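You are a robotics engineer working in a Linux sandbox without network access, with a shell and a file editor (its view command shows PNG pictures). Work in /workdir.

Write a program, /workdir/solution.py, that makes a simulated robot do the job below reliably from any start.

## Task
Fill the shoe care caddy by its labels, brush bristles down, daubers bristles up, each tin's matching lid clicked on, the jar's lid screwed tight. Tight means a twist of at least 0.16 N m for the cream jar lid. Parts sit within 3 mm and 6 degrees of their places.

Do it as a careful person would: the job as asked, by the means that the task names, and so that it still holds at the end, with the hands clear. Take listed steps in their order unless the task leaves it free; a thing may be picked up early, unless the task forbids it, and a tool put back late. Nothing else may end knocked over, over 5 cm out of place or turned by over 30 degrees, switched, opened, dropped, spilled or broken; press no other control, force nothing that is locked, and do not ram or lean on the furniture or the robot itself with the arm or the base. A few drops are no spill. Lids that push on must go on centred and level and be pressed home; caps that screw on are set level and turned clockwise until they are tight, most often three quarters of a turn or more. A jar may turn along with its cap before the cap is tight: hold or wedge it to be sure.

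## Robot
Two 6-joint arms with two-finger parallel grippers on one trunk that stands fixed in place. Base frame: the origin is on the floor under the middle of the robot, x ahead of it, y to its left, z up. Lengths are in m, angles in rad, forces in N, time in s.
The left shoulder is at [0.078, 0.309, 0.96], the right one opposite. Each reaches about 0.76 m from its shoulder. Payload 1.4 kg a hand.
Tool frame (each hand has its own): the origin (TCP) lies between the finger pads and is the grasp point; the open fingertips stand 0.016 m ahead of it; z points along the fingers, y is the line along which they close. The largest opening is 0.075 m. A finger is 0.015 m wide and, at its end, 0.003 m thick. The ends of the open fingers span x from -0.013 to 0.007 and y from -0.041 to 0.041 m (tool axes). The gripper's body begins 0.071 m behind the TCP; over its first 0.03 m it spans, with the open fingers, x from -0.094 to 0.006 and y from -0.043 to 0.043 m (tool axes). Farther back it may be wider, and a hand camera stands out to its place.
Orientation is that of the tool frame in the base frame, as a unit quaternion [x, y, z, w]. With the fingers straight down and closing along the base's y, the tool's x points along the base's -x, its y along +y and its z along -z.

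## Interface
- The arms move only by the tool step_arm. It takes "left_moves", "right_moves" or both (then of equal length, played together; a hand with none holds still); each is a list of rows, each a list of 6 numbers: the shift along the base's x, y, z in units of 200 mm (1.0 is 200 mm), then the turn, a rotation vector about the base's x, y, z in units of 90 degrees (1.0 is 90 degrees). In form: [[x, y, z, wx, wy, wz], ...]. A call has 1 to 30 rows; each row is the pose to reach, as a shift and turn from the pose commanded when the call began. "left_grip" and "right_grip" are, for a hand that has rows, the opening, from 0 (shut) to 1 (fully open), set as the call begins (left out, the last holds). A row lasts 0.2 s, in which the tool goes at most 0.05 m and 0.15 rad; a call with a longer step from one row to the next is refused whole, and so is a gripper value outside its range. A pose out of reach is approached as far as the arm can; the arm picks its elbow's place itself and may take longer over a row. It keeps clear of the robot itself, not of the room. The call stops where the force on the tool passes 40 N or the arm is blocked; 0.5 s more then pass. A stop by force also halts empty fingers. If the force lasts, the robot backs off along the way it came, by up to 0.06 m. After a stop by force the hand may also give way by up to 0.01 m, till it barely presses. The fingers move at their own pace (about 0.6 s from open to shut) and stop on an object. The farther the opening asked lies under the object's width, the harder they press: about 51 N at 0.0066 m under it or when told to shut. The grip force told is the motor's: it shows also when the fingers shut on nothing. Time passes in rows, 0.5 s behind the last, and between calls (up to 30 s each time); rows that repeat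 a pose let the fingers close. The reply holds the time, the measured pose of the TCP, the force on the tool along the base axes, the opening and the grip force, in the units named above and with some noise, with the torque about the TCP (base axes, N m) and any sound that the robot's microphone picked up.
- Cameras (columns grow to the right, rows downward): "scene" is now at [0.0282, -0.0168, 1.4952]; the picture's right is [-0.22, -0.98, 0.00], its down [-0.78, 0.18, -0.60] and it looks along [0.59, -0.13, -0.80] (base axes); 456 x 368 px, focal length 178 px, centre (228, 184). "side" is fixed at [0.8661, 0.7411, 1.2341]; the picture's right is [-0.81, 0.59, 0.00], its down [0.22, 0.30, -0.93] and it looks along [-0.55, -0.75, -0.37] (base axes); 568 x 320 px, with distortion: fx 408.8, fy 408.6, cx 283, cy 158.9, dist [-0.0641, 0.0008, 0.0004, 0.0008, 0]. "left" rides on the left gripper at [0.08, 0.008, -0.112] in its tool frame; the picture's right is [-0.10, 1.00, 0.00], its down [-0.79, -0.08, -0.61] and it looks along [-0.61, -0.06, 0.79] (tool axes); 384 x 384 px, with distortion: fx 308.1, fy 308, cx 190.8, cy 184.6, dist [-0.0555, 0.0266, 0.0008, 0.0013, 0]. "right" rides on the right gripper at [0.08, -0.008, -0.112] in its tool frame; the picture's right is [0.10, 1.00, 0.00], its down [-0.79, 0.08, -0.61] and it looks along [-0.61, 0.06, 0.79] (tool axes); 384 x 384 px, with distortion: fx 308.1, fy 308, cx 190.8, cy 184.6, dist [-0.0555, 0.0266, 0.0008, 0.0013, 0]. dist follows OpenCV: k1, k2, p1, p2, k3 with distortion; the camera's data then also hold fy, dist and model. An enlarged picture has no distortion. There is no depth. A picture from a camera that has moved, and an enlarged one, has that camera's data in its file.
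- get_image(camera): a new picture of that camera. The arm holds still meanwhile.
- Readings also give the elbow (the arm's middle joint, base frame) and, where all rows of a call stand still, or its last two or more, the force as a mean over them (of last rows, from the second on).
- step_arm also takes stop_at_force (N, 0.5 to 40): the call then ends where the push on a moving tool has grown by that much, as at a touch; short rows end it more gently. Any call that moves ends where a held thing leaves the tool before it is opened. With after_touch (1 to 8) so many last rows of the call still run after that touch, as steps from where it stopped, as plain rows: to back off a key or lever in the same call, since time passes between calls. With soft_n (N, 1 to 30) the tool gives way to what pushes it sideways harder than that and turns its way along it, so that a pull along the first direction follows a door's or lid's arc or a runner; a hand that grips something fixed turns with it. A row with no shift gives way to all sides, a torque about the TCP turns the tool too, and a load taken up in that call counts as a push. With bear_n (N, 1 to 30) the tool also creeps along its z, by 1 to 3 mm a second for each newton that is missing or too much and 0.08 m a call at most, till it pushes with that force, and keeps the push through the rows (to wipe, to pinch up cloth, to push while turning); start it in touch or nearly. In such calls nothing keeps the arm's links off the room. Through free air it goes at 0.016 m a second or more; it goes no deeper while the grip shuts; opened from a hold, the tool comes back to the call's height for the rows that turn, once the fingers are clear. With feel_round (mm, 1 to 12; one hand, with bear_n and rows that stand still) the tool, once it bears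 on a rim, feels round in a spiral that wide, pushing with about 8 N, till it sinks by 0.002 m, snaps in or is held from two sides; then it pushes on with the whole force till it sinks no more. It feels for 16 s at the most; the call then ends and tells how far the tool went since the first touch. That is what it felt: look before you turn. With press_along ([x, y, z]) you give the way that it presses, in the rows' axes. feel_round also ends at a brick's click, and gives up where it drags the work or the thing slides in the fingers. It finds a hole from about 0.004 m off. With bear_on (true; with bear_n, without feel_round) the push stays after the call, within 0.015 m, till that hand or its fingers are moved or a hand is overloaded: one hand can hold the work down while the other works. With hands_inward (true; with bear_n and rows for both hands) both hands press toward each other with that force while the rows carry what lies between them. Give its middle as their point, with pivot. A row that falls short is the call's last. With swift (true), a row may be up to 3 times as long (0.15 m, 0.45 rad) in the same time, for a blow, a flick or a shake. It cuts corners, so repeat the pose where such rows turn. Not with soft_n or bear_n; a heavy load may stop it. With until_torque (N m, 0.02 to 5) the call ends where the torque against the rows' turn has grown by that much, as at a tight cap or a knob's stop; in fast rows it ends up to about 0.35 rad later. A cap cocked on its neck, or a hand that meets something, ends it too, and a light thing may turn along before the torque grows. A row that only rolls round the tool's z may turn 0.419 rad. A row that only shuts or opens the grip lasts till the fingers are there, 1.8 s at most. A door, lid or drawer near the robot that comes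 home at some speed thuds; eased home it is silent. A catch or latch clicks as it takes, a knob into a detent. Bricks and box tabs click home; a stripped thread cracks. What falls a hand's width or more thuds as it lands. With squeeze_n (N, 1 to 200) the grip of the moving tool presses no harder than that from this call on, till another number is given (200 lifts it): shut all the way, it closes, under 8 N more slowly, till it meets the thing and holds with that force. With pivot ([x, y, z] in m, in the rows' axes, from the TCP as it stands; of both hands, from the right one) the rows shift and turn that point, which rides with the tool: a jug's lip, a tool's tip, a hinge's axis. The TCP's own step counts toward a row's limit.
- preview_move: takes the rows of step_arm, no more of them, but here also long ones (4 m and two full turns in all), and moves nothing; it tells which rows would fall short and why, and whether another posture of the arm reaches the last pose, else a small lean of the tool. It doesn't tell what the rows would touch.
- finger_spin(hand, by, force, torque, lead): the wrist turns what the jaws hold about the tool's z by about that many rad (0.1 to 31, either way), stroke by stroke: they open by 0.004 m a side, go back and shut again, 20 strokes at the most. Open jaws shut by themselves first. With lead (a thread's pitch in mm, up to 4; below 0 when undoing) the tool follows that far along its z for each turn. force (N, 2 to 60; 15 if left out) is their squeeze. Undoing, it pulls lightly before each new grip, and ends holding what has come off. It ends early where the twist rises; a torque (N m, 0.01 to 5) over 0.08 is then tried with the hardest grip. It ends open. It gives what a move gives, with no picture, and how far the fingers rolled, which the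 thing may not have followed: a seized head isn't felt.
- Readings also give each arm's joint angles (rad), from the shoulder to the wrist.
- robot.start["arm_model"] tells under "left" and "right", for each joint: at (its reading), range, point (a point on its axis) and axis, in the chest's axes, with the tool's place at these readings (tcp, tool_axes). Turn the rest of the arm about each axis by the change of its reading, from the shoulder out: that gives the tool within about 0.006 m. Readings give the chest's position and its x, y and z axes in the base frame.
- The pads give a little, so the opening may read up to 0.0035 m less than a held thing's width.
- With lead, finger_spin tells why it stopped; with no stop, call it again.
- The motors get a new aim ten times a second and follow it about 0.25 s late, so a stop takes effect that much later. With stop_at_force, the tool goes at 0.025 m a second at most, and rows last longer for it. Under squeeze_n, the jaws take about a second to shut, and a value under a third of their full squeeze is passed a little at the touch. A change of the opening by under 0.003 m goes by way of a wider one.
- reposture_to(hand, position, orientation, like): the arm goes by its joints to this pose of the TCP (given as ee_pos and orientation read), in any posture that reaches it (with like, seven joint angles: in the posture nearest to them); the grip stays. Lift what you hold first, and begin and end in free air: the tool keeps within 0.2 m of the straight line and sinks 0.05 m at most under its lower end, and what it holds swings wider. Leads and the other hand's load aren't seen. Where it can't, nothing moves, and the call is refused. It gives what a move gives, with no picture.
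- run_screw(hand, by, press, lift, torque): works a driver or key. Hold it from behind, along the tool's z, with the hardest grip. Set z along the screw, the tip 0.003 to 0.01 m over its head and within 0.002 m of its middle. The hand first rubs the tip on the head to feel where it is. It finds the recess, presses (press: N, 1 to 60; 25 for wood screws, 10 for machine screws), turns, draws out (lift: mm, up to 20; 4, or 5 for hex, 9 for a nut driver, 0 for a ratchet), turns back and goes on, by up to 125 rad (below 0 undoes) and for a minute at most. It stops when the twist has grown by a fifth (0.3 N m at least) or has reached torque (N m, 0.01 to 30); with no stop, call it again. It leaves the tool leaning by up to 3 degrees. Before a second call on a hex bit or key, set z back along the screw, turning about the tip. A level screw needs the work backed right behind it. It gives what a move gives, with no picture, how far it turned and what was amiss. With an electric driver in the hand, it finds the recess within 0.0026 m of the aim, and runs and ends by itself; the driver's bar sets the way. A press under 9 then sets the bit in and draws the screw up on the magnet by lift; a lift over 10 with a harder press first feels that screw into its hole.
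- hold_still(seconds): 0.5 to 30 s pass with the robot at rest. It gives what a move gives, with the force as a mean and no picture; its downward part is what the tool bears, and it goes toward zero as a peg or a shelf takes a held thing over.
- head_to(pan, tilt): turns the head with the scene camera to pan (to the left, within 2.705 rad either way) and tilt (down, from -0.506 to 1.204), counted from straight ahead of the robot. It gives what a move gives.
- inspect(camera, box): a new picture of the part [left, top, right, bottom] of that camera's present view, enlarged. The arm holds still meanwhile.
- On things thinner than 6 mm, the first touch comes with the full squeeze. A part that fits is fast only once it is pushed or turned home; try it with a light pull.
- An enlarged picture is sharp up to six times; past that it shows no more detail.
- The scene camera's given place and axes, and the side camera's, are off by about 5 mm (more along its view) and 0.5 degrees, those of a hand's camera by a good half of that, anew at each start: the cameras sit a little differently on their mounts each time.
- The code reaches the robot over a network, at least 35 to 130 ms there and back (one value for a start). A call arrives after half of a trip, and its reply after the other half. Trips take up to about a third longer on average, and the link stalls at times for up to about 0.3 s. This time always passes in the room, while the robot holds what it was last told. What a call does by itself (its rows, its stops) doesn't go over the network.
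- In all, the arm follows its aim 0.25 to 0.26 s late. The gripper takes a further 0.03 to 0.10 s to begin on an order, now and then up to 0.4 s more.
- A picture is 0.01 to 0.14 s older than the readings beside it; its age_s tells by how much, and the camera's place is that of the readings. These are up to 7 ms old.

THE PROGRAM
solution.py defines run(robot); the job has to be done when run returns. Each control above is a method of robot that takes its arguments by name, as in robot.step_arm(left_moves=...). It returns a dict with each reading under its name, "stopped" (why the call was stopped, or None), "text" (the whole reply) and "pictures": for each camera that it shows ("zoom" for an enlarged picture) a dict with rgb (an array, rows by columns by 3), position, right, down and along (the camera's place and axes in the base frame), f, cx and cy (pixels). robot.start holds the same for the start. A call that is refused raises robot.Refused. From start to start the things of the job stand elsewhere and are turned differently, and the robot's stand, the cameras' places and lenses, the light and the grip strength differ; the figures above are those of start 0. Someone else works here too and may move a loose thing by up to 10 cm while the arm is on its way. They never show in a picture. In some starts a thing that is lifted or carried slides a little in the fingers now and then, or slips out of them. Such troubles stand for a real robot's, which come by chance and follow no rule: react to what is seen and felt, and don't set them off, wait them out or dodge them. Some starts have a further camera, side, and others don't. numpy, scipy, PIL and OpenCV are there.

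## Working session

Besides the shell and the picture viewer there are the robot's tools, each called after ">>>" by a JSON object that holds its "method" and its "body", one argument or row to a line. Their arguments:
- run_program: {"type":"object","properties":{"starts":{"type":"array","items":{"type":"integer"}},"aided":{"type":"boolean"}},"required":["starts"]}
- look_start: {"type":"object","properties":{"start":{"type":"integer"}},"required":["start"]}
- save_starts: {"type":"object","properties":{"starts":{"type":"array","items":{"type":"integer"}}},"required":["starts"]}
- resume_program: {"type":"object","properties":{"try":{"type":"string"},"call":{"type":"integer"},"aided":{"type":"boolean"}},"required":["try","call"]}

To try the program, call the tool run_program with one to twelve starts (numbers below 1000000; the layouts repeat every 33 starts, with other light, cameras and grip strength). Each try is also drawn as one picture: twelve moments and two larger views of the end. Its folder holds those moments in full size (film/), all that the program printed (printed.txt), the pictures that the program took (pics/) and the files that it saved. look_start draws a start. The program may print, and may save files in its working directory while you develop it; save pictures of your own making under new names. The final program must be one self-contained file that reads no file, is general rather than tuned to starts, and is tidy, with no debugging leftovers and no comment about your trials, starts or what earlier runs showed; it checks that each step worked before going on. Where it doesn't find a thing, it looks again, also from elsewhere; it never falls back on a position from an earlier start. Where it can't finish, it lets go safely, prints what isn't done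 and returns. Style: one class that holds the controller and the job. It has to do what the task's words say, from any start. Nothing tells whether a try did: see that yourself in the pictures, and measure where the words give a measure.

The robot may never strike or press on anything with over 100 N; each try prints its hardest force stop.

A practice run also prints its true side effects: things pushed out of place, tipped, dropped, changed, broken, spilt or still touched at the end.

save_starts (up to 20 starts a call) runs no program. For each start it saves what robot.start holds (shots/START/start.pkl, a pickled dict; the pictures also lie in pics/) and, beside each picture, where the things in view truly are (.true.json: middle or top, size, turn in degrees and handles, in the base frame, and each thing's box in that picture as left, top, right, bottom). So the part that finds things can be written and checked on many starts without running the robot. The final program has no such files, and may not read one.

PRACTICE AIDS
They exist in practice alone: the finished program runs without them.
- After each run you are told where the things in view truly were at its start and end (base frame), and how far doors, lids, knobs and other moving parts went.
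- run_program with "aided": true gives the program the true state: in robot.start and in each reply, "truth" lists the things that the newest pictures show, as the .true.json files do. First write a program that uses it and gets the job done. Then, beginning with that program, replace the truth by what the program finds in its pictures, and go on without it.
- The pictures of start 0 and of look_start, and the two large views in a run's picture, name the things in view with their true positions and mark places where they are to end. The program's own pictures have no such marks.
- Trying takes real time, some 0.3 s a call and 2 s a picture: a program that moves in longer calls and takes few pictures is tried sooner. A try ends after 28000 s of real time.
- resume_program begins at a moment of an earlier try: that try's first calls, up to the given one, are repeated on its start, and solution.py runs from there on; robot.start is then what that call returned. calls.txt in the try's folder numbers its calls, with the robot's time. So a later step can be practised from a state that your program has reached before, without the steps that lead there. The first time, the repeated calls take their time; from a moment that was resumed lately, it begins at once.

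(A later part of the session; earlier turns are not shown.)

```bash
cd /workdir && cat src/a_head.py src/a_head2.py src/b_tables.py
```

```text
"""Fills the shoe care caddy by its labels and closes the tins and the jar.

All poses are 4 x 4 matrices in the caddy's frame: origin on the work board under the
caddy's middle, x away from the robot, y to its left, z up. Tables are in millimetres.
"""
from types import SimpleNamespace as Record

import cv2
import numpy as np
from scipy.spatial.transform import Rotation

MM = 0.001
DEG = np.pi / 180
X, Y, Z = np.eye(3)


# ---------------------------------------------------------------- geometry

def pose(shift=(0, 0, 0), turn=(0, 0, 0)):
    """Poses from shifts and rotation vectors, singly or in stacks."""
    shift, turn = np.broadcast_arrays(np.asarray(shift, float), np.asarray(turn, float))
    T = np.zeros(shift.shape[:-1] + (4, 4))
    T[..., :3, :3] = Rotation.from_rotvec(turn.reshape(-1, 3).copy()).as_matrix().reshape(T[..., :3, :3].shape)
    T[..., :3, 3] = shift
    T[..., 3, 3] = 1
    return T


def spin(axis, angle):
    return pose(turn=np.asarray(angle, float)[..., None] * axis)


def inv(T):
    out = T.copy()
    out[..., :3, :3] = np.swapaxes(T[..., :3, :3], -1, -2)
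    out[..., :3, 3] = -np.einsum('...ji,...j->...i', T[..., :3, :3], T[..., :3, 3])
    return out


def apply(T, points):
    """Carries (n, 3) points by a pose or a stack of poses."""
    return points @ np.swapaxes(T[..., :3, :3], -1, -2) + T[..., None, :3, 3]


def gap(A, B):
    """Shift and rotation vector that lead from pose A to pose B."""
    R = B[..., :3, :3] @ np.swapaxes(A[..., :3, :3], -1, -2)
    turn = Rotation.from_matrix(R.reshape(-1, 3, 3)).as_rotvec().reshape(R.shape[:-1])
    return np.concatenate([B[..., :3, 3] - A[..., :3, 3], turn], -1)


def moved(T, step):
    """The pose after a shift and a turn about its own origin; undoes gap."""
    step = np.asarray(step, float)
    out = pose(turn=step[..., 3:]) @ T
    out[..., :3, 3] = T[..., :3, 3] + step[..., :3]
    return out


def raised(T, height):
    return pose(np.asarray(height, float)[..., None] * Z) @ T


def frame(origin, *axes):
    """The pose whose axes come nearest to the given ones."""
    u, _, vt = np.linalg.svd(np.column_stack(axes))
    T = pose(origin)
    T[:3, :3] = u @ vt
    return T


def norm(v):
    return np.linalg.norm(v, axis=-1)


def unit(v):
    return v / (norm(v)[..., None] + 1e-12)


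def slope(T):
    """Angle between a pose's z and the vertical."""
    return np.arccos(np.clip(T[..., 2, 2], -1, 1))


def box_distance(points, boxes):
    """Signed distance to the nearest of some boxes (x0, x1, y0, y1, z0, z1)."""
    best = np.full(points.shape[:-1], np.inf)
    for box in boxes:
        d = np.maximum(box[::2] - points, points - box[1::2])
        best = np.minimum(best, norm(np.maximum(d, 0)) + np.minimum(d.max(-1), 0))
    return best


# ---------------------------------------------------------------- outlines and shapes

def contour(corners, paints, closed=True, spacing=4.0, normal=Z):
    """Edge points along a polygon; its inside lies to the left, seen against the normal."""
    corners = np.array(corners, float)
    ends = np.roll(corners, -1, 0) if closed else corners[1:]
    points, tangents = [], []
    for a, b in zip(corners, ends):
        n = max(1, round(norm(b - a) / spacing))
        points += [a + (b - a) * (k + 0.5) / n for k in range(n)]
        tangents += [unit(b - a)] * n
    return Record(points=np.array(points) * MM, tangents=np.array(tangents), outward=np.cross(tangents, normal),
                  paints=np.tile([PAINTS.index(p) for p in paints], (len(points), 1)))


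def rectangle(x0, x1, y0, y1, z):
    return [(x0, y0, z), (x1, y0, z), (x1, y1, z), (x0, y1, z)]


def circle(x, y, z, radius, n=32):
    radius /= np.cos(np.pi / n)
    return [(x + radius * np.cos(a), y + radius * np.sin(a), z) for a in np.arange(n) * 2 * np.pi / n]


def joined(records):
    return Record(**{key: np.concatenate([vars(r)[key] for r in records]) for key in vars(records[0])})


def picked(record, index):
    return Record(**{key: value[index] for key, value in vars(record).items()})


def carried(T, edges):
    R = T[:3, :3].T
    return Record(points=apply(T, edges.points), tangents=edges.tangents @ R, outward=edges.outward @ R,
                  paints=edges.paints)


def loft(profile, core=(0, 0)):
    """A solid whose profile (radius, height, paint from there on) is swept round a rectangular core."""
    r, z = np.array([row[:2] for row in profile], float).T * MM
    paints = np.array([PAINTS.index(row[2]) for row in profile[:-1]])
    core = np.array(core) * MM
    if core.any():
        anchors, angles = [], []
        corners = core * [(1, 1), (-1, 1), (-1, -1), (1, -1)]
        for k, (a, b) in enumerate(zip(corners, np.roll(corners, -1, 0))):
            n = round(norm(b - a) / 0.004)
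            anchors += [a] * 5 + [a + (b - a) * (i + 0.5) / n for i in range(n)]
            angles += list(k + np.linspace(0, 1, 5)) + [k + 1] * n
        anchors, angles = np.array(anchors), np.array(angles) * np.pi / 2
    else:
        n = 56 if r.max() > 0.015 else 28
        anchors, angles = np.zeros((n, 2)), np.arange(n) * 2 * np.pi / n
    radial = np.column_stack([np.cos(angles), np.sin(angles), 0 * angles])
    anchors = np.column_stack([anchors, 0 * angles]) * (r > 0)[:, None, None]
    points = anchors + r[:, None, None] * radial + z[:, None, None] * Z
    dr, dz = unit(np.column_stack([np.diff(r), np.diff(z)])).T
    normals = dz[:, None, None] * radial - dr[:, None, None] * Z

    step = np.roll(points, -1, 1) - points
    area = norm(np.cross(points[1:] - points[:-1], step[1:] + step[:-1])).ravel()
    draw = np.searchsorted(np.cumsum(area), (np.arange(400) + 0.5) / 400 * area.sum())
    i, j = np.unravel_index(draw, normals.shape[:2])
    t = 0.1 + 0.8 * (np.arange(400) * 0.618 % 1)[:, None]
    t = np.where(r[i, None] == 0, np.sqrt(t), np.where(r[i + 1, None] == 0, 1 - np.sqrt(t), t))
    skin = Record(points=points[i, j] * (1 - t) + points[i + 1, j] * t, normals=normals[i, j], paints=paints[i])

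    convex = dr[:-1] * dz[1:] - dz[:-1] * dr[1:] > 1e-3
    slabs = [(min(r[k], r[k + 1]), z[k], z[k + 1]) for k in range(len(dz)) if z[k + 1] - z[k] > 0.9 * MM]
    return Record(points=points, normals=normals, tangents=np.cross(Z, radial), paints=paints, convex=convex,
                  skin=skin, hull=points[1:-1][convex][:, ::2].reshape(-1, 3), slabs=slabs, core=core,
                  half=core + r.max(), height=z.max(), round=not core.any())


def shape_distance(shape, T, points):
    """Signed distance from points to a lofted solid at pose T."""
    p = (points - T[:3, 3]) @ T[:3, :3]
    reach = norm(np.maximum(abs(p[..., :2]) - shape.core, 0))
    best = np.full(reach.shape, np.inf)
    for radius, low, high in shape.slabs:
        a, b = reach - radius, np.maximum(low - p[..., 2], p[..., 2] - high)
        best = np.minimum(best, np.hypot(np.maximum(a, 0), np.maximum(b, 0)) + np.minimum(np.maximum(a, b), 0))
    return best


def outline(shape, T, eye):
    """The silhouette and the paint borders that a lofted solid shows to an eye."""
    P, N, paints = shape.points, shape.normals, shape.paints
    facing = (N * (apply(inv(T), eye[None]) - P[:-1])).sum(-1)
    below, above = facing[:-1] > 0, facing[1:] > 0
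    i, j = np.nonzero((below != above) & shape.convex[:, None])
    found = [Record(points=P[i + 1, j], tangents=shape.tangents[j], outward=N[i, j] + N[i + 1, j],
                    paints=np.column_stack([paints[i + above[i, j]], 0 * i]))]
    i, j = np.nonzero(below & above & (paints[:-1] != paints[1:])[:, None])
    found.append(Record(points=P[i + 1, j], tangents=shape.tangents[j], outward=unit(P[i + 2, j] - P[i + 1, j]),
                        paints=np.column_stack([paints[i], paints[i + 1]])))
    for i, j in zip(*np.nonzero(facing * np.roll(facing, -1, 1) < 0)):
        k = (j + 1) % P.shape[1]
        t = facing[i, j] / (facing[i, j] - facing[i, k])
        a, b = P[i:i + 2, j] * (1 - t) + P[i:i + 2, k] * t
        n = int(norm(b - a) / 0.0025)
        if n:
            found.append(Record(points=a + (b - a) * (np.arange(n)[:, None] + 0.5) / n,
                                tangents=np.tile(unit(b - a), (n, 1)), outward=np.tile(N[i, j], (n, 1)),
                                paints=np.tile([paints[i], 0], (n, 1))))
    edges = joined(found)
    return carried(T, picked(edges, edges.paints[:, 0] > 0))


# ---------------------------------------------------------------- the robot

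JOINT_LOW = np.array([-2.58, -1.536, 0.42, -1.536, 0.035, -2.059]) + 0.04
JOINT_HIGH = np.array([2.58, 2.059, 3.054, 1.536, 3.107, 2.059]) - 0.04
JOINT_MIDDLE = np.array([0.3, 0.6, 1.3, 0.9, np.pi / 2, 0])
UPPER_ARM, FOREARM, FOREARM_RISE = 0.264, 0.245, 0.06
TRUNK = np.array([(-0.3, 0.182, -0.44, 0.44, 0.8, 0.928), (0.0, 0.12, 0.24, 0.36, 0.8, 1.02),
                  (0.0, 0.12, -0.36, -0.24, 0.8, 1.02), (-0.06, 0.06, -0.06, 0.06, 0.8, 1.6)])
FINGERS_DOWN = spin(Y, np.pi)
FULL_OPENING = 75.2 * MM
# How far into the margins below a grasp may go when there is no other, and how far one stroke turns a cap.
GRAZE = 5 * MM
STROKE = 150 * DEG
# The push (N) that keeps the jar from turning in its pocket, and the twist (N m) beyond the wrist's drag that is tight.
JAR_PRESS = 30.0
TIGHT_TWIST = 0.21

# How far a joint sags from its aim, how far the aim must lead it against friction, and half its gear's play.
SAG = np.array([0, 0.2, 0.2, 0.05, 0, 0]) * DEG
FRICTION_LEAD = np.array([0.35, 1.2, 0.7, 0.55, 0.65, 0.55]) * DEG
PLAY = 0.2 * DEG
STIFFNESS = np.array([80, 85, 95, 25, 13, 10])
# A one-row kick moves a joint by a share of what it exceeds a threshold by, with some scatter.
KICK_THRESHOLD = np.array([0.8, 2.0, 1.6, 0.85, 1.25, 1.1]) * DEG
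KICK_SHARE = np.array([0.35, 0.5, 0.65, 0.55, 0.5, 0.4])
KICK_SCATTER = np.array([0.08, 0.08, 0.12, 0.05, 0.03, 0.05]) * DEG
JOINT_CHOICES = np.arange(1, 64)[:, None] >> np.arange(6) & 1

# An arm's errors: joint zeros, joint gains, gear play, the arm's stand, and a rest that holds only nearby.
ERROR_MEAN = np.r_[np.zeros(12), np.array([0.2, 0.08, 0.05, 0.12, 0.12, 0.2]) * DEG, np.zeros(12)]
ERROR_SPREAD = np.r_[np.array([1.0, 1.0, 1.2, 2.5, 2.5, 2.5]) * DEG, [0.003, 0.005, 0.005, 0.012, 0.012, 0.004],
                     [0.08 * DEG] * 6, [10 * MM] * 3, [0.8 * DEG] * 3, [0.7 * MM] * 3, [0.18 * DEG] * 3]

# The finger's silhouette in the hand camera: tool x, distance outside the pad, tool z.
FINGER_OUTLINE = [(7, 23.4, -54.2), (7, 6.7, -14.3), (7, 1.8, 12.8), (4.8, 0, 15.1), (-8, 0, 14.1), (-40.5, 0, -33.3)]
NIP = np.array([-0.5, 0, 11]) * MM

# Balls (x, y, z, radius) round a shut finger and round the gripper's body, each with a margin.
FINGER_BALLS = np.array([(x, thick / 2, z, thick / 2 + margin) for z, thick, margin, back in (
    (14, 2.5, 1.2, -7), (10, 3, 1.5, -9), (6, 3.7, 1.8, -12), (2, 4.5, 2, -15), (-2.5, 5.5, 2, -18), (-7, 6.7, 2, -21),
    (-12, 8.3, 2.5, -24.5), (-17, 10, 2.5, -28), (-23, 12, 3, -32), (-30, 14, 3, -38), (-38, 17, 3, -44),
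    (-47, 21, 3, -50), (-58, 25, 3, -59)) for x in np.linspace(back, 7 - thick / 2, 3)]) * MM
BODY_BALLS = np.array([(x, y, -82, 16) for x in (-85, -58, -30, -3) for y in (-34, 0, 34)]
                      + [(-44, 0, -118, 35), (-44, 0, -155, 35), (10, 0, -122, 12), (34, 0, -119, 11),
                         (56, 0, -116, 11), (80, 0, -112, 24)]) * MM
WRIST_BALLS = np.array([(0, 0, 0, 45), (35, 0, 55, 40), (74, 0, 0, 38), (74, 0, 55, 38)]) * MM
FOREARM_BALLS = np.array([(120, 0, 60, 40), (185, 0, 60, 40)]) * MM


def links(side, q):
    """Shoulder, elbow, wrist, hand and tool of an arm, from its stand, for joint angles or stacks of them."""
    shoulder = spin(Z, -side * q[..., 0]) @ pose(0.02 * X, q[..., 1:2] * Y)
    elbow = shoulder @ pose(UPPER_ARM * Z, (q[..., 2:3] - np.pi / 2) * Y)
    wrist = elbow @ pose(FOREARM * X + FOREARM_RISE * Z, q[..., 3:4] * Y)
    hand = wrist @ pose(0.074 * X, side * (q[..., 4:5] - np.pi / 2) * Z)
    tool = hand @ spin(X, -side * q[..., 5]) @ pose((0.1663, 0, -0.044), np.pi / 2 * Y)
    return shoulder, elbow, wrist, hand, tool


def joints(side, tool):
    """Joint angles for tool poses given from the arm's stand; NaN where out of reach."""
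    hand = tool[..., :3, 3] - 0.044 * tool[..., :3, 0] - 0.1663 * tool[..., :3, 2]
    azimuth = np.arctan2(hand[..., 1], hand[..., 0])
    M = spin(Z, -azimuth) @ tool @ spin(Y, -np.pi / 2)
    pitch = np.arctan2(-M[..., 2, 0], M[..., 0, 0])
    out = norm(hand[..., :2]) - 0.02 - 0.074 * np.cos(pitch)
    up = hand[..., 2] + 0.074 * np.sin(pitch)
    forearm = np.hypot(FOREARM, FOREARM_RISE)
    cosine = (out ** 2 + up ** 2 - UPPER_ARM ** 2 - forearm ** 2) / (2 * UPPER_ARM * forearm)
    bend = np.arccos(np.where(abs(cosine) <= 1, cosine, np.nan))
    lean = np.arctan2(out, up) - np.arctan2(forearm * np.sin(bend), UPPER_ARM + forearm * np.cos(bend))
    elbow = bend + np.arctan2(FOREARM_RISE, FOREARM)
    return np.stack([-side * azimuth, lean, elbow, pitch - lean - elbow + np.pi / 2,
                     np.pi / 2 + side * np.arcsin(np.clip(M[..., 1, 0], -1, 1)),
                     -side * np.arctan2(-M[..., 1, 2], M[..., 1, 1])], -1)


def jacobian(side, q, hold):
    """How a frame on the tool shifts and turns with each joint, in the stand's axes."""
    frames = links(side, q + np.vstack([np.zeros(6), 1e-5 * np.eye(6)]))[-1] @ hold
    return gap(frames[0], frames[1:]).T / 1e-5


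def burden(q):
    """By what factor each joint's friction grows with the weight that it carries."""
    elbow, wrist, hand = (norm(link[..., :2, 3]) for link in links(1, q)[1:4])
    factor = np.ones(q.shape)
    factor[..., 1] = 0.15 + elbow + wrist + hand
    factor[..., 3] += abs(hand - wrist) / 0.074
    return factor


def joint_room(q):
    """The least distance of any joint from its limits; negative when out of reach."""
    return np.nan_to_num(np.minimum(q - JOINT_LOW, JOINT_HIGH - q).min(-1), nan=-1.0)


# ---------------------------------------------------------------- the work station

# Each paint's colour, lit from above once the board is balanced to its own, and the shades it takes in shadow and gloss.
COLOURS = {
    'any': ((128, 128, 128), 0.0, 9.0),
    'board': ((137, 158, 125), 0.4, 1.5),
    'rim': ((200, 170, 120), 0.4, 1.5),
    'wood': ((140, 88, 54), 0.3, 1.6),
    'pocket': ((100, 60, 38), 0.2, 2.0),
    'paper': ((240, 235, 215), 0.4, 1.3),
    'metal': ((175, 178, 168), 0.4, 1.6),
    'black': ((42, 42, 41), 0.1, 1.7),
    'black wax': ((64, 64, 61), 0.3, 2.0),
    'brown': ((130, 78, 43), 0.3, 1.5),
    'brown wax': ((88, 58, 42), 0.3, 1.7),
    'red': ((163, 35, 29), 0.3, 1.5),
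    'red wax': ((125, 47, 44), 0.3, 1.6),
    'green': ((68, 114, 87), 0.25, 1.5),
    'china': ((215, 215, 203), 0.45, 1.4),
    'cream': ((245, 238, 198), 0.45, 1.3),
    'beech': ((185, 143, 85), 0.35, 1.4),
    'yellow': ((236, 203, 112), 0.35, 1.3),
}
# An upright face is darker, and the board's light shifts its hue.
SIDE_SHADE, SIDE_HUE = 0.6, np.array([-0.08, -0.13])
PAINTS = list(COLOURS)
TYPICAL, DARKEST, BRIGHTEST = (np.array([c[k] for c in COLOURS.values()], float) for k in range(3))

BOARD_HEIGHT = 0.76
TABLE = np.array([-190, 600, -800, 800, -50, -11]) * MM
BOARD = np.array([-152.5, 112.5, -410, 410, -11, 0]) * MM
STANDS = [(10, 190), (-55, 190)]
FIXTURES = np.array([(-94, 94, -153, 153, 0, 8), (-91, 8, -150, 150, 0, 21), (8, 91, -150, 150, 0, 27),
                     (8, 91, -150, -48, 0, 42)] + [(x - 16, x + 16, y - 16, y + 16, 0, 25) for x, y in STANDS]) * MM
GROUND = np.vstack([TABLE, BOARD, FIXTURES])
# The shoe rack, its spare shelf, the shoes and the spray bottle stand behind the board.
KEEP_OUT = np.array([(177, 450, -58, 202, -11, 6), (177, 450, -58, 202, 128, 156), (205, 450, -58, 202, 0, 190),
                     (118, 450, 222, 500, -11, 7), (195, 450, -380, -58, -11, 160),
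                     (158, 265, -450, -378, -11, 240)]) * MM
# By how many degrees the fingers may meet a part askew, to turn it as they close, where no square grasp will do.
ASKEW = {'brush': (4, 7, 10, 13), 'block': (12, 24), 'lid': (8,), 'cap': (8,)}
WORK_AREA = np.array([-190, 175, -530, 540, -11, 60]) * MM

LABELS = joined([contour(rectangle(*label), ('paper', 'wood'), spacing=5.0) for label in (
    [(-86.8, -69.6, y - 28.15, y + 28.15, 22.5) for y in (111, 37, -37, -111)]
    + [(17.2, 34.5, 54.4, 110.6, 27.9), (17.2, 34.5, -44.2, 2.1, 27.9),
       (17.2, 34.5, -97.3, -50.9, 42.9), (17.2, 34.5, -147.3, -100.9, 42.9)])])
LANDMARKS = joined(
    [LABELS,
     contour(rectangle(-145.7, -131.6, -50.1, 50.1, 0.5), ('paper', 'board'), spacing=6.0),
     contour(rectangle(-148.8, 108.8, -406.3, 406.3, 0.3), ('board', 'rim'), spacing=12.0)]
    + [contour(rim, ('pocket', 'wood'), spacing=6.0) for rim in (
        [circle(-36.5, y, 21, 26.9) for y in (111, 37, -37)]
        + [circle(-36.5, -111, 21, 23.3), circle(65.5, -73.8, 42, 7.4, 14), circle(65.5, -123.8, 42, 7.4, 14),
           rectangle(43.7, 83.9, 21.5, 143.3, 27), rectangle(50.3, 77.5, -39.6, -2.4, 27)])])


def tin_shape(paint):
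    return loft([(0, 0, paint), (24, 0, paint), (25.7, 1.7, paint), (26, 9, paint), (27.4, 14.6, paint),
                 (25.2, 15.1, 'metal'), (25.2, 26, 'metal'), (24.8, 26.9, 'metal'), (24.15, 26.7, f'{paint} wax'),
                 (0, 26.7, paint)])


def lid_shape(paint, radius, height):
    return loft([(0, 0, paint), (radius, 0, paint), (radius - 0.4, height - 0.8, paint), (0, height, paint)])


def dauber_shape(paint):
    return loft([(0, 0, 'beech'), (6.6, 0, 'beech'), (6.6, 67, 'beech'), (12.3, 74, 'beech'), (12.3, 80, 'beech'),
                 (11, 80.3, paint), (11.3, 98, paint), (0, 99, paint)])


JAR = loft([(0, 0, 'china'), (21, 0, 'china'), (22.5, 1.5, 'china'), (22.5, 15.9, 'green'), (22.5, 35.6, 'china'),
            (22.5, 38.8, 'china'), (21.6, 40.2, 'china'), (19.6, 40.8, 'china'), (19.6, 51.2, 'china'),
            (19, 52, 'china'), (17.45, 52, 'cream'), (0, 52, 'cream')])
BRUSH = loft([(0, 0, 'any'), (0.01, 0, 'any'), (0.01, 4, 'black'), (0.01, 21.8, 'beech'), (2.2, 22.4, 'beech'),
              (3.8, 24, 'beech'), (4.4, 26.2, 'beech'), (4.4, 32.6, 'beech'), (3.8, 34.8, 'beech'),
              (2.2, 36.4, 'beech'), (0.01, 37, 'beech'), (0, 37, 'beech')], core=(55.6, 14.6))
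BLOCK = loft([(r, z, 'yellow') for r, z in ((0, 0), (0.01, 0), (1, 0.27), (1.73, 1), (2, 2), (2, 32), (1.73, 33),
                                            (1, 33.73), (0.01, 34), (0, 34))], core=(15.9, 10.8))

# The block's faces, the printed one first, each with x along its longer side; and turns that hardly change its outline.
BLOCK_FACES = pose(17 * MM * Z) @ np.array(
    [pose(turn=turn * np.pi / 2) @ pose(half * MM * Z) for turn, half in (
        (0 * Y, 17), (2 * Y, 17), (Y, 18), (-Y, 18), (X, 13), (-X, 13))])
BLOCK_LOOKALIKES = pose(17 * MM * Z, np.arange(4)[:, None] * np.pi / 2 * Y) @ pose(-17 * MM * Z)


def grasps_of(shape, nips):
    """Tool poses on a solid that put the nip at these (x, height, depth), pitched all round; with their costs."""
    yaws = [0] if shape.round or shape.half[0] > 0.03 else [0, np.pi / 2]
    table = [(pose(np.array([x, 0, height]) * MM, yaw * Z) @ spin(Y, pitch) @ FINGERS_DOWN
              @ pose(-NIP + depth * MM * Z), 0.15 * rank + 0.2 * (yaw > 0))
             for rank, (x, height, depth) in enumerate(nips) for yaw in yaws for pitch in np.arange(-36, 36) * 5 * DEG]
    tools, costs = (np.array(column) for column in zip(*table))
    palm = np.vstack([BODY_BALLS, [(x * MM, 0, -0.06, 0.008) for x in range(-60, 10, 10)]])
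    free = (shape_distance(shape, np.eye(4), apply(tools, palm[:, :3])) > palm[:, 3]).all(1)
    return Record(tools=tools[free], costs=costs[free], widths=2 * (abs(tools[free, :2, 1]) @ shape.half))


def part(name, kind, shape, nips, slot=None, depth=0, on=None):
    """A thing to stow, which goes so deep into its slot (x, y, rim) or onto another part."""
    seat = pose((np.array(slot) - depth * Z) * MM, np.pi / 2 * Z) if slot else None
    grasps = grasps_of(shape, nips)
    return Record(name=name, kind=kind, shape=shape, grasps=grasps, seat=seat, depth=depth * MM, on=on,
                  lift=0.03 if kind == 'dauber' else 0.015, pose=None, done=False, moves=0, failures=0, doubts=0,
                  penalty=np.zeros((2, len(grasps.costs))))


def all_parts():
    """The parts in the order in which they least hinder one another."""
    parts = [part('suede block', 'block', BLOCK, [(0, 18, 2), (0, 23, 0), (0, 28, 0), (0, 20, -6)], (63.9, -21, 27), 16.8),
             part('brush', 'brush', BRUSH, [(0, 27, 0), (0, 30, 0), (20, 28, 0), (-20, 28, 0)], (63.8, 82.4, 27), 16.8)]
    lid_nips = [(0, 9.5, 0), (0, 11, 0)]
    for paint, y in (('black', 111), ('brown', 37), ('red', -37)):
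        tin = part(f'{paint} tin', 'tin', tin_shape(paint), [(0, 20.5, 0)], (-36.5, y, 21), 10.7)
        parts += [tin, part(f'{paint} lid', 'lid', lid_shape(paint, 28.4, 15), lid_nips, depth=11.7, on=tin)]
    jar = part('cream jar', 'jar', JAR, [(0, 24, 4), (0, 29, 0)], (-36.5, -111, 21), 10.7)
    return parts + [
        jar, part('jar lid', 'cap', lid_shape('green', 23.3, 16), lid_nips, depth=12.5, on=jar),
        part('black dauber', 'dauber', dauber_shape('black'), [(0, 76, 4)], (65.5, -73.8, 42), 32),
        part('white dauber', 'dauber', dauber_shape('china'), [(0, 76, 4)], (65.5, -123.8, 42), 32)]


def ground_height(points):
    height = np.full(points.shape[:-1], TABLE[5])
    for box in GROUND[1:]:
        over = ((points[..., :2] > box[0:4:2]) & (points[..., :2] < box[1:4:2])).all(-1)
        height = np.where(over, np.maximum(height, box[5]), height)
    return height


def levelled(shape, T):
    """The pose turned about the solid's middle till the face that is most nearly down lies level."""
    up = T[2, :3]
    faces = [Z * np.sign(up[2])] + ([unit(up * (1, 1, 0))] if shape.round else [X * np.sign(up[0]), Y * np.sign(up[1])])
    face = T[:3, :3] @ max(faces, key=lambda face: face @ up)
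    centre = middle(shape, T)
    return pose(centre, unit(np.cross(face, Z)) * np.arccos(min(face[2], 1))) @ pose(-centre) @ T


def restings(shape, T):
    """How a solid may rest near this pose: flat on what is under its middle, or tipped over the board's edge."""
    centre, level = middle(shape, T), levelled(shape, T)
    sagging = spin(np.cross(Z, level[:3, 2]), np.arange(-6, 7) * DEG * (abs(level[2, 2]) < 0.5))
    flat = pose(centre) @ sagging @ pose(-centre) @ level
    flat = raised(flat, ground_height(centre) - apply(flat, shape.hull)[..., 2].min(1))
    flat = flat[middle(shape, flat)[:, 2].argmin()]
    points = np.vstack([shape.hull, shape.skin.points])
    found = [flat] if box_distance(apply(flat, points), [BOARD]).min() > -2.5 * MM else []
    over = np.maximum(BOARD[0:4:2] - centre[:2], centre[:2] - BOARD[1:4:2])
    ways = [np.sign(centre[k]) * (X, Y)[k] for k in (0, 1) if -0.008 < over[k] < 0.065]
    for way in ways + [unit(sum(ways))] if len(ways) == 2 else ways:
        tipped = pose(centre, np.arange(3, 36)[:, None] * DEG * np.cross(Z, way)) @ pose(-centre) @ level
        spots = apply(tipped, points)
        on_table = TABLE[5] - spots[..., 2].min(1)
        propped = (ground_height(spots) - spots[..., 2]).max(1) - on_table > 0.2 * MM
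        if propped[0] and not propped.all():
            found.append(raised(tipped, on_table)[propped.argmin()])
    return found or [flat]


def resting_turns(shape):
    """The ways a solid can rest, each in several yaws and about its middle: upright, on a side, upside down."""
    half_turn = spin(Z, np.arange(12) * 15 * DEG)
    full_turn = spin(Z, np.arange(16) * 22.5 * DEG)
    upright = half_turn[:1] if shape.round else half_turn
    sides = [spin(X, np.pi / 2)] + ([spin(Y, np.pi / 2)] if not shape.round and shape.half[0] < shape.height else [])
    lying = np.concatenate([full_turn @ side for side in sides])
    return [turns @ pose(-shape.height / 2 * Z) for turns in (upright, lying, upright @ spin(X, np.pi))]


def middle(shape, T):
    return T[..., :3, 3] + T[..., :3, 2] * shape.height / 2


def symmetries(shape):
    """Turns about its own axis that leave a solid as it was."""
    return spin(Z, np.arange(0, 360, 15 if shape.round else 180) * DEG)


def turned_like(shape, T, other):
    """The pose T, turned about the solid's own axis to come nearest to the other pose."""
    turn = (inv(T) @ other)[:3, :3]
    angle = np.arctan2(turn[1, 0] - turn[0, 1], turn[0, 0] + turn[1, 1])
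    return T @ spin(Z, angle if shape.round else np.pi * round(angle / np.pi))


def leanings(angles, axis, height):
    """No tilt, and tilts to both sides by some degrees, about an axis through a solid at some height."""
    angles = np.r_[0, angles, np.negative(angles)] * DEG
    return pose(height * Z, angles[:, None] * axis) @ pose(-height * Z), abs(angles)
```

```bash
cd /workdir && cat src/c_aaa.py src/c_vision.py src/d_survey.py
```

```text
class CaddyJob:
    """The robot's controller and the job that it does."""

    def __init__(self, robot):
        self.robot = robot
        self.random = np.random.default_rng(0)
        self.parts = all_parts()
        self.arms = [self.new_arm('left', 1), self.new_arm('right', -1)]
        self.base = np.eye(4)
        self.scene = None
        self.reply = robot.start
        self.sounds = ''

    def solids(self, *without):
        """Shape and pose of each part whose place is known."""
        return [(p.shape, p.pose) for p in self.parts if p.pose is not None and not any(p is w for w in without)]

    # ------------------------------------------------------------ pictures

    @staticmethod
    def view_of(picture, camera):
        """A picture with the pose of its camera."""
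        return Record(image=picture['rgb'].astype(np.float32), camera=camera, f=picture['f'],
                      centre=np.array([picture['cx'], picture['cy']]) - 0.5, gain=np.ones(3), hand=None)

    @staticmethod
    def project(view, points):
        p = (points - view.camera[:3, 3]) @ view.camera[:3, :3]
        return p[..., :2] / np.maximum(p[..., 2:], 1e-3) * view.f + view.centre

    @staticmethod
    def sample(image, pixels):
        flat = pixels.reshape(-1, 2).astype(np.float32)
        grid = np.resize(flat, (len(flat) // 512 + 1, 512, 2))
        values = cv2.remap(image, grid, None, cv2.INTER_LINEAR, borderMode=cv2.BORDER_REPLICATE)
        return values.reshape(-1, *image.shape[2:])[:len(flat)].reshape(pixels.shape[:-1] + image.shape[2:])

    @staticmethod
    def framed(view, pixels, margin=3):
        return ((pixels > margin) & (pixels < np.array(view.image.shape[1::-1]) - 1 - margin)).all(-1)

    @staticmethod
    def likeness(colours, paints, side):
        """How well balanced colours fit the paints with these indices, on faces that are so far upright (0 to 1)."""
        def hue(c):
            c = c + 0.08 * c.sum(-1, keepdims=True) + 6
            return np.log(c[..., ::2] / c[..., 1:2])

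        side = np.asarray(side, float)
        seen, wanted = hue(colours) - side[..., None] * SIDE_HUE, hue(TYPICAL[paints])
        share = np.clip((seen * wanted).sum(-1) / ((wanted ** 2).sum(-1) + 1e-6), 0.8 - 0.15 * side, 1.2)
        miss = norm(seen - share[..., None] * wanted) / (0.06 + 0.06 * side + 0.12 * norm(wanted))
        shade = (colours.sum(-1) + 1) / TYPICAL[paints].sum(-1) / (1 - side * (1 - SIDE_SHADE))
        off = np.log(np.clip(shade, DARKEST[paints] + 1e-6, BRIGHTEST[paints]) / shade) / 0.2
        return np.where(np.asarray(paints) > 0, np.exp(-0.5 * (miss ** 2 + off ** 2)), 1.0)

    def any_likeness(self, colours, paints):
        return np.maximum(self.likeness(colours, paints, 0), self.likeness(colours, paints, 1))

    def visible(self, view, points, solids=(), fixtures=True):
        """Which points the view shows, past the gripper, the caddy and the given (shape, pose) solids."""
        pixels = self.project(view, points)
        shown = self.framed(view, pixels)
        if view.hand:
            cover = self.sample(view.hand.mask, pixels)
            outside = abs(apply(inv(view.hand.tool), points)[:, 1]) > view.hand.opening / 2 - 0.5 * MM
            shown &= (cover < 1.5) & ~((cover > 0) & outside)
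        steps = np.array([1.5, 3, 5, 8, 12, 17, 23, 30, 39, 50, 63, 78, 96, 118]) * MM
        rays = points[shown, None] + unit(view.camera[:3, 3] - points[shown])[:, None] * steps[:, None]
        depth = box_distance(rays, FIXTURES) if fixtures else np.ones(rays.shape[:2])
        for shape, T in solids:
            depth = np.minimum(depth, shape_distance(shape, T, rays))
        shown[shown] = depth.min(1, initial=1.0) > -0.25 * MM
        return shown

    def edge_candidates(self, view, edges, axes, spread, reach):
        """The steps in colour across each expected edge, and how a motion about the axes shifts that edge."""
        pixels = self.project(view, edges.points)
        along = unit(self.project(view, edges.points + 1e-4 * edges.tangents) - pixels)
        across = along[:, ::-1] * [1, -1]
        across *= np.sign(((self.project(view, edges.points + 1e-4 * edges.outward) - pixels) * across)
                          .sum(1))[:, None]
        nudges = axes @ pose(*np.split(spread.T * 0.01, 2, 1)) @ inv(axes)
        jacobian = ((self.project(view, apply(nudges, edges.points)) - pixels) * across).sum(-1).T * 100
        width = np.clip(reach * np.median(norm(jacobian)), 3.5, 90)
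        pitch = 0.5 if width < 12 else 1.0
        offsets = np.arange(-round(width / pitch) - 8, round(width / pitch) + 9) * pitch
        line = pixels[:, None] + offsets[:, None] * across[:, None]
        profile = sum(self.sample(view.image, line + k * along[:, None]) for k in (-1, 0, 1)) * view.gain / 3
        n = round(1 / pitch)
        step = np.roll(profile, -n, 1) - np.roll(profile, n, 1)
        size = norm(step)
        before, after = np.roll(size, 1, 1), np.roll(size, -1, 1)
        peak = (size >= before) & (size > after) & (size > 7) & (abs(offsets) <= width) & self.framed(view, line)
        contrast = size / (norm(profile) + 60)
        strength = np.where(peak, contrast / (contrast + 0.12), 0)
        row = np.arange(len(pixels))[:, None]
        best = np.argsort(-strength, 1)[:, :10]
        place = offsets + 0.5 * pitch * (after - before) / np.maximum(2 * size - before - after, 1e-6)

        inner, outer = edges.paints[:, :1], edges.paints[:, 1:]
        agrees = (unit(step[row, best]) * unit(TYPICAL[outer] - TYPICAL[inner])).sum(-1)
        fits_in = self.any_likeness(profile[row, np.maximum(best - 3 * n, 0)], inner)
        beyond = profile[row, np.minimum(best + 3 * n, len(offsets) - 1)]
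        fits_out = np.where(outer > 0, self.any_likeness(beyond, outer), 1 - self.any_likeness(beyond, inner))
        polarity = np.where(outer > 0, np.clip(agrees * 2, 0, 1), 1.0)
        polarity = np.where(inner == PAINTS.index('pocket'), np.maximum(polarity, 0.5), polarity)
        strength = strength[row, best] * (0.25 + 0.75 * fits_in) * (0.5 + 0.5 * fits_out) * polarity
        return Record(jacobian=jacobian, places=place[row, best], strength=strength, width=np.full(len(pixels), width))

    def align(self, views, edges_in, axes, spread):
        """Finds the small motion about the axes that lays expected edges on those in the pictures.

        edges_in(view, motion) gives the visible edges after a motion; spread is a root of the motion's
        covariance. The result holds the motion, its six numbers, their covariance and the share of edges met.
        """
        x = np.zeros(6)
        fit = Record(motion=np.eye(4), step=x, covariance=spread @ spread.T, support=0.0, count=0)
        for reach, tries in ((2.5, 48), (0.8, 16), (0.0, 1), (0.0, 1)):
            seen = [(view, edges_in(view, fit.motion)) for view in views]
            seen = [self.edge_candidates(view, edges, axes, spread, reach)
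                    for view, edges in seen if len(edges.points)]
            if not seen:
                break
            found = joined(seen)
            J, n = found.jacobian, len(found.width)
            worth = min(1.0, 40 / n)
            steps = self.random.normal(size=(tries, 6)) * reach / 2.2 * (np.arange(tries) > 0)[:, None]
            widest = max(found.width.max() / 6, 1.0)
            for scale in np.geomspace(widest, max(widest / 3, 0.6), 7):
                miss = found.places - (steps @ J.T)[..., None]
                pull = found.strength * np.exp(-0.5 * (miss / scale) ** 2)
                total = pull.sum(-1)
                weight = pull / (total[..., None] + 0.15) * worth / (0.6 * scale) ** 2
                information = (J.T * weight.sum(-1)[:, None]) @ J
                push = (weight * miss).sum(-1) @ J - (x + steps)
                steps += np.linalg.solve(information + np.eye(6), push[..., None])[..., 0]
            best = np.argmax(worth * np.log1p(total / 0.15).sum(1) - 0.5 * ((x + steps) ** 2).sum(1))
            x = x + steps[best]
            fit = Record(motion=axes @ pose(*np.split(spread @ x, 2)) @ inv(axes), step=spread @ x,
                         covariance=spread @ np.linalg.solve(information[best] + np.eye(6), spread.T),
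                         support=float(np.mean(total[best] / (total[best] + 0.15))), count=n)
        return fit

    def fit_shape(self, views, shape, T, sigma, axes=None, others=(), fixtures=True):
        """Refines the pose of a solid; sigma (mm, degrees) is about the axes, or else about its middle."""
        def edges_in(view, motion):
            edges = outline(shape, motion @ T, view.camera[:3, 3])
            return picked(edges, self.visible(view, edges.points, [(shape, motion @ T), *others], fixtures))

        if axes is None:
            axes = pose(middle(shape, T))
        spread = np.diag(np.array(sigma) * np.repeat([MM, DEG], 3))
        if shape.round:
            own = axes[:3, :3].T @ T[:3, 2]
            spread[3:] -= np.outer(own, own) @ spread[3:]
        fit = self.align(views, edges_in, axes, spread)
        fit.pose = fit.motion @ T
        return fit

    def colour_fit(self, view, shape, T, others=()):
        """How well the solid's paints show where expected, less how far they spill past its outline."""
        eye = view.camera[:3, 3]
        solids = [(shape, T), *others]
        points = apply(T, shape.skin.points)
        normals = shape.skin.normals @ T[:3, :3].T
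        facing = (normals * unit(eye - points)).sum(1)
        shown = (facing > 0.15) & self.visible(view, points, solids)
        edges = outline(shape, T, eye)
        edges = picked(edges, (edges.paints[:, 1] == 0) & self.visible(view, edges.points, solids))
        if shown.sum() < 12 or len(edges.points) < 6:
            return 0.0
        paints = shape.skin.paints[shown]
        fits = self.likeness(self.sample(view.image, self.project(view, points[shown])) * view.gain, paints,
                             np.clip(1.2 - 1.4 * normals[shown, 2], 0, 1))
        weight = facing[shown] / np.sqrt(np.bincount(paints, facing[shown])[paints])
        beyond = self.sample(view.image, self.project(view, edges.points + 4 * MM * unit(edges.outward)))
        spill = self.likeness(beyond * view.gain, edges.paints[:, 0], 0)
        return float(np.average(fits, weights=weight) - 0.4 * spill.mean())

    def print_fit(self, view, T, others=()):
        """How well the block's print shows on its top, and on no other face."""
        score = 0.0
        for index, face in enumerate(T @ BLOCK_FACES):
            line, blank = (apply(face, np.array([(x, y, 0) for x in range(-12, 13) for y in ys]) * MM)
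                           for ys in ((-2, -1, 0, 1, 2), (-7.5, 7.5)))
            if (face[:3, 2] @ unit(view.camera[:3, 3] - face[:3, 3]) > 0.2
                    and self.visible(view, np.vstack([line, blank]), others).mean() > 0.9):
                dark, light = (self.sample(view.image, self.project(view, p)).mean() for p in (line, blank))
                ink = np.clip((0.96 - dark / light) / 0.1, 0, 1)
                score += ink - 0.6 if index == 0 else -ink
        return score

    def balance(self, view, gain):
        """Scales the view's colours so that the board has its own; keeps the given gain if it is out of sight."""
        grid = np.mgrid[BOARD[0] + 0.01:BOARD[1]:0.012, BOARD[2] + 0.01:BOARD[3]:0.012, :1].reshape(3, -1).T
        grid = grid[(ground_height(grid) < MM) & self.visible(view, grid)]
        red, green, blue = colours = self.sample(view.image, self.project(view, grid)).T
        board = (green > red) & (green < 1.35 * red) & (green > 1.08 * blue) & (green < 1.7 * blue) & (green > 60)
        view.gain = TYPICAL[PAINTS.index('board')] / np.median(colours[:, board], 1) if board.sum() > 12 else gain

    def label_contrast(self, view, motions):
        """How much brighter than their surroundings the labels look after each motion of the caddy."""
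        light = np.log(cv2.GaussianBlur(view.image[..., 2], (0, 0), 1.5) + 15)
        labels = picked(LABELS, slice(None, None, 3))
        inside, outside = (self.project(view, apply(motions, labels.points + step * MM * labels.outward))
                           for step in (-3.5, 4.5))
        contrast = np.clip(self.sample(light, inside) - self.sample(light, outside), -0.5, 0.7)
        shown = self.framed(view, inside) & self.framed(view, outside)
        return (contrast * shown).sum(-1)

    def fit_landmarks(self, view, axes, spread, guess=np.eye(4)):
        """The motion from where the view expects the caddy and the board to where it shows them."""
        def edges_in(seen_from, motion):
            edges = carried(motion @ guess, marks)
            return picked(edges, self.framed(seen_from, self.project(seen_from, edges.points)))

        from_guess = Record(**{**vars(view), 'camera': inv(guess) @ view.camera})
        marks = picked(LANDMARKS, self.visible(from_guess, LANDMARKS.points, self.solids()))
        fit = self.align([view], edges_in, axes, spread)
        fit.motion = fit.motion @ guess
        return fit

    # ------------------------------------------------------------ finding things

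    def zoom(self, camera, lens, pixels, most=6.0):
        """An enlarged picture of the camera that just takes in these pixels of its plain view."""
        size = np.array(lens['rgb'].shape[1::-1], float)
        low, high = pixels.min(0), pixels.max(0)
        half = size / 2 * np.clip(((high - low) / size).max(), 1 / most, 1)
        centre = np.clip((low + high) / 2, half, size - half)
        box = np.r_[centre - half, centre + half].round().astype(int).tolist()
        return self.call('inspect', camera=camera, box=box)['pictures']['zoom']

    def scene_view(self, points, tiles=1):
        """One view of these points through the head camera, joined from enlarged pictures side by side."""
        pixels = self.project(self.view_of(self.scene.lens, self.scene.camera), points)
        (left, top), (right, bottom) = pixels.min(0), pixels.max(0)
        cuts = np.linspace(left, right, tiles + 1)
        parts = [self.view_of(self.zoom('scene', self.scene.lens, np.array([(a - 2, top), (b + 2, bottom)])),
                              self.scene.camera) for a, b in zip(cuts, cuts[1:])]
        view = parts[0]
        if tiles > 1:
            size = np.array(view.image.shape[1::-1])
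            low = np.min([-p.centre * view.f / p.f for p in parts], 0)
            high = np.max([(size - 1 - p.centre) * view.f / p.f for p in parts], 0)
            grid = np.stack(np.meshgrid(np.arange(low[0], high[0]), np.arange(low[1], high[1])), -1)
            spots = [grid * p.f / view.f + p.centre for p in parts]
            inside = [np.minimum(s, size - 1 - s).min(-1) for s in spots]
            image = np.choose(np.argmax(inside, 0)[..., None], [self.sample(p.image, s) for p, s in zip(parts, spots)])
            view = Record(**{**vars(view), 'image': image, 'centre': -low})
        self.balance(view, self.scene.gain)
        self.scene.gain = view.gain
        return view

    def find_caddy(self):
        """Finds the caddy by its labels and makes its frame that of the job."""
        for pan in (0.0, -0.5, 0.5):
            self.call('head_to', pan=pan, tilt=1.0)
            lens = self.call('get_image', camera='scene')['pictures']['scene']
            camera = frame(lens['position'], lens['right'], lens['down'], lens['along'])
            self.scene = Record(lens=lens, camera=camera, gain=np.ones(3))
            view = self.scene_view(apply(spin(Z, pan), np.array(rectangle(0.2, 0.7, -0.42, 0.3, BOARD_HEIGHT))))
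            places = apply(spin(Z, pan), np.mgrid[0.28:0.66:0.005, -0.32:0.22:0.005, :1].reshape(3, -1).T)
            guesses = []
            for yaw in np.arange(-24, 25, 4) * DEG:
                tries = pose(places + BOARD_HEIGHT * Z, (pan + yaw) * Z)
                contrast = self.label_contrast(view, tries)
                guesses.append((contrast.max(), tries[contrast.argmax()]))
            caddy = max(guesses, key=lambda guess: guess[0])[1]
            view.camera = inv(caddy) @ camera
            self.balance(view, view.gain)
            fit = self.fit_landmarks(view, np.eye(4), np.diag([4 * MM, 4 * MM, 12 * MM, 0.4 * DEG, 0.4 * DEG, 2 * DEG]))
            if fit.support > 0.35:
                caddy = caddy @ fit.motion
                self.scene.camera = inv(caddy) @ camera
                self.base = inv(pose(caddy[:3, 3], np.arctan2(caddy[1, 0], caddy[0, 0]) * Z))
                return True
        return False

    def overview(self):
        """A sharp view of the whole work area through the head camera."""
        corners = np.array(rectangle(*WORK_AREA[:5]) + rectangle(*WORK_AREA[:4], WORK_AREA[5]))
        view = self.scene_view(corners, tiles=3)
        fit = self.fit_landmarks(view, np.eye(4), np.diag([1.5 * MM, 1.5 * MM, 5 * MM] + [0.3 * DEG] * 3))
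        if fit.support > 0.3:
            view.camera = self.scene.camera = inv(fit.motion) @ view.camera
        return view

    def paint_maps(self, view):
        colours = cv2.GaussianBlur(view.image, (0, 0), 0.8) * view.gain
        wanted = np.unique(np.concatenate([p.shape.paints for p in self.parts]))
        return {paint: self.likeness(colours, paint, 0.3).astype(np.float32) for paint in wanted}

    def guesses(self, view, maps, shape, turns, places, count):
        """The likeliest few poses, by colour alone, of a solid that rests at one of the places."""
        found = []
        for turn in turns:
            origins = places + Z * (ground_height(places) - apply(turn, shape.hull)[:, 2].min())[:, None]
            scores = np.zeros(len(origins))
            for group in np.array_split(np.argsort(origins[:, 1]), 4):
                eye = view.camera[:3, 3] - origins[group].mean(0)
                skin = picked(shape.skin, slice(None, None, 3))
                points = apply(turn, skin.points)
                shown = ((skin.normals @ turn[:3, :3].T * unit(eye - points)).sum(1) > 0.25)
                edges = picked(outline(shape, turn, eye), slice(None, None, 3))
                edges = picked(edges, edges.paints[:, 1] == 0)
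                for spots, paints, weight in (
                        (points[shown], skin.paints[shown], 1.0),
                        (edges.points + 7 * MM * unit(edges.outward), edges.paints[:, 0], -0.5)):
                    for paint in np.unique(paints):
                        pixels = self.project(view, origins[group, None] + spots[paints == paint])
                        hits = self.sample(maps[paint], pixels) * self.framed(view, pixels)
                        scores[group] += weight * hits.sum(1) / len(paints)
            for _ in range(count):
                best = scores.argmax()
                found.append((scores[best], pose(origins[best]) @ turn))
                scores[norm(origins - origins[best]) < 0.025] = -1
        chosen = []
        for score, T in sorted(found, key=lambda guess: -guess[0]):
            if score > 0.12 and all(norm(middle(shape, T) - middle(shape, other)) > 0.025 for other in chosen):
                chosen.append(T)
        return chosen[:count]

    def judged(self, view, part, T, sigma, others=()):
        """A refined pose of the part, with a merit from its edges and its colours."""
        fit = self.fit_shape([view], part.shape, T, sigma, others=others)
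        fit.part = part
        fit.merit = fit.support + self.colour_fit(view, part.shape, fit.pose, others) if fit.count > 12 else 0.0
        if part.kind == 'block':
            fit.merit += 0.3 * self.print_fit(view, fit.pose, others)
        return fit

    def at_rest(self, view, part, T, spread, others):
        """Fits of the part in each way that it may rest within some millimetres of this pose."""
        sight = middle(part.shape, T) - view.camera[:3, 3]
        options = []
        for rise in np.array([0, -4, 4, -8, 8, -12, 12]) * MM:
            guess = pose(sight * rise / sight[2]) @ T
            options += [(abs(middle(part.shape, rest)[2] - middle(part.shape, guess)[2]), rest)
                        for rest in restings(part.shape, guess)]
        starts, fits = [], []
        for miss, start in sorted(options, key=lambda option: option[0]):
            if starts and (miss > 4 * MM or any(norm(gap(start, other) * (0, 0, 30, 1, 1, 0)) < 0.2 for other in starts)):
                continue
            starts.append(start)
            near = self.fit_shape([view], part.shape, start, (spread, spread, 1, 1.5, 1.5, 2 * spread), others=others)
            start = min(restings(part.shape, near.pose), key=lambda rest: norm(gap(rest, near.pose)))
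            loose = 1.0 if norm(gap(start, levelled(part.shape, start))) > 2 * DEG else 0.25
            fits.append(self.judged(view, part, start, (1, 1, 1.2 * loose, 2.5 * loose, 2.5 * loose, 2), others))
        return fits

    def berths(self, part):
        """The part's seat, and for a dauber the stands too."""
        stands = [pose((x * MM, y * MM, 0)) for x, y in STANDS if part.kind == 'dauber']
        return stands + [self.seat_of(part)] * (part.on is None or part.on.done)

    def in_berth(self, view, part, T, others):
        return self.judged(view, part, T, (0.8, 0.8, 1.0 if part.on else 0.4, 1, 1, 1), others)

    def located(self, view, part, T, spread, others=()):
        """The best fit of a part near this pose: at rest, or in any attitude if that is clearly better."""
        fits = [self.judged(view, part, T, (spread, spread, spread, 5, 5, 2 * spread), others)]
        fits[0].merit -= 0.1
        fits += [self.in_berth(view, part, turned_like(part.shape, berth, T), others) for berth in self.berths(part)
                 if norm(middle(part.shape, berth) - middle(part.shape, T)) < 0.015]
        fits += self.at_rest(view, part, T, spread, others)
        best = max(fits, key=lambda fit: fit.merit)
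        for turn in BLOCK_LOOKALIKES[1:] if part.kind == 'block' else ():
            for fit in self.at_rest(view, part, best.pose @ turn, 1.5, others):
                fit.merit -= 0.03
                fits.append(fit)
        return max(fits, key=lambda fit: fit.merit)

    def sightings(self, view, maps, part, others):
        """Poses at which the view may show the part, each with its merit."""
        shape = part.shape
        places = np.mgrid[WORK_AREA[0]:WORK_AREA[1]:0.006, WORK_AREA[2]:WORK_AREA[3]:0.006, :1].reshape(3, -1).T
        places = places[box_distance(places, KEEP_OUT) > 0.005]
        main = max(set(shape.skin.paints), key=lambda paint: np.sum(
            (shape.skin.paints == paint) * (1 + shape.skin.normals[:, 2]) ** 2))
        reach = int(0.016 * view.f / (view.camera[2, 3] + 0.1)) + 1
        near = cv2.dilate(cv2.blur(maps[main], (5, 5)), np.ones((reach, reach)))
        pixels = self.project(view, places + (ground_height(places) + shape.height / 2)[:, None] * Z)
        places = places[self.framed(view, pixels) & (self.sample(near, pixels) > 0.3)]
        found = [self.in_berth(view, part, T, others) for T in self.berths(part)]
        if part.done:
            found[-1].merit += 0.4
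        for oddness, turns, count in zip((0.0, 0.1, 0.2), resting_turns(shape), (3, 2, 1)):
            for T in self.guesses(view, maps, shape, turns, places, count) if len(places) > 4 else ():
                fit = self.located(view, part, T, 3.5, others)
                fit.merit -= oddness + 0.2 * (ground_height(middle(shape, T)) > MM)
                found.append(fit)
        return found

    def find_parts(self, view, wanted):
        """Gives each wanted part the best pose that the view offers and no likelier part claims."""
        maps = self.paint_maps(view) if wanted else None
        for part in wanted:
            part.pose = None
        for enough in (1.15, 0.8):
            found = [fit for part in wanted if part.pose is None
                     for fit in self.sightings(view, maps, part, self.solids())]
            for fit in sorted(found, key=lambda fit: -fit.merit):
                part = fit.part
                skin = apply(fit.pose, part.shape.skin.points)
                if part.pose is None and fit.merit > enough and all(
                        np.mean(shape_distance(shape, T, skin) < -MM) < 0.04 for shape, T in self.solids(part.on)):
                    part.pose = fit.pose

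    def survey(self):
        """Parks the arms, checks that each part is where it was, and looks for those that are not."""
        self.park()
        view = self.overview()
        shown = [part for part in self.parts if not any(p.on is part and self.seated(p, 2) for p in self.parts)]
        doubtful = [part for part in shown if part.pose is None
                    or self.judged(view, part, part.pose, [0.7] * 6, self.solids(part)).merit < 1.1]
        self.find_parts(view, doubtful)
        for part in doubtful:
            if part.done and (part.pose is None or self.seated(part)):
                part.pose = self.seat_of(part)
            else:
                part.done = False

    def search(self):
        """Looks over the table through the hand cameras for the parts that the head camera does not show."""
        for x, y in [(x, y) for y in (0.3, -0.3, 0.1, -0.1, 0.47, -0.47) for x in (-0.1, 0.09)]:
            missing = [part for part in self.parts if part.pose is None]
            arm = self.arms[y < 0]
            if missing and self.face(arm, np.array([x, y, 0]), 0.16):
                self.find_parts(self.look(arm), missing)
```

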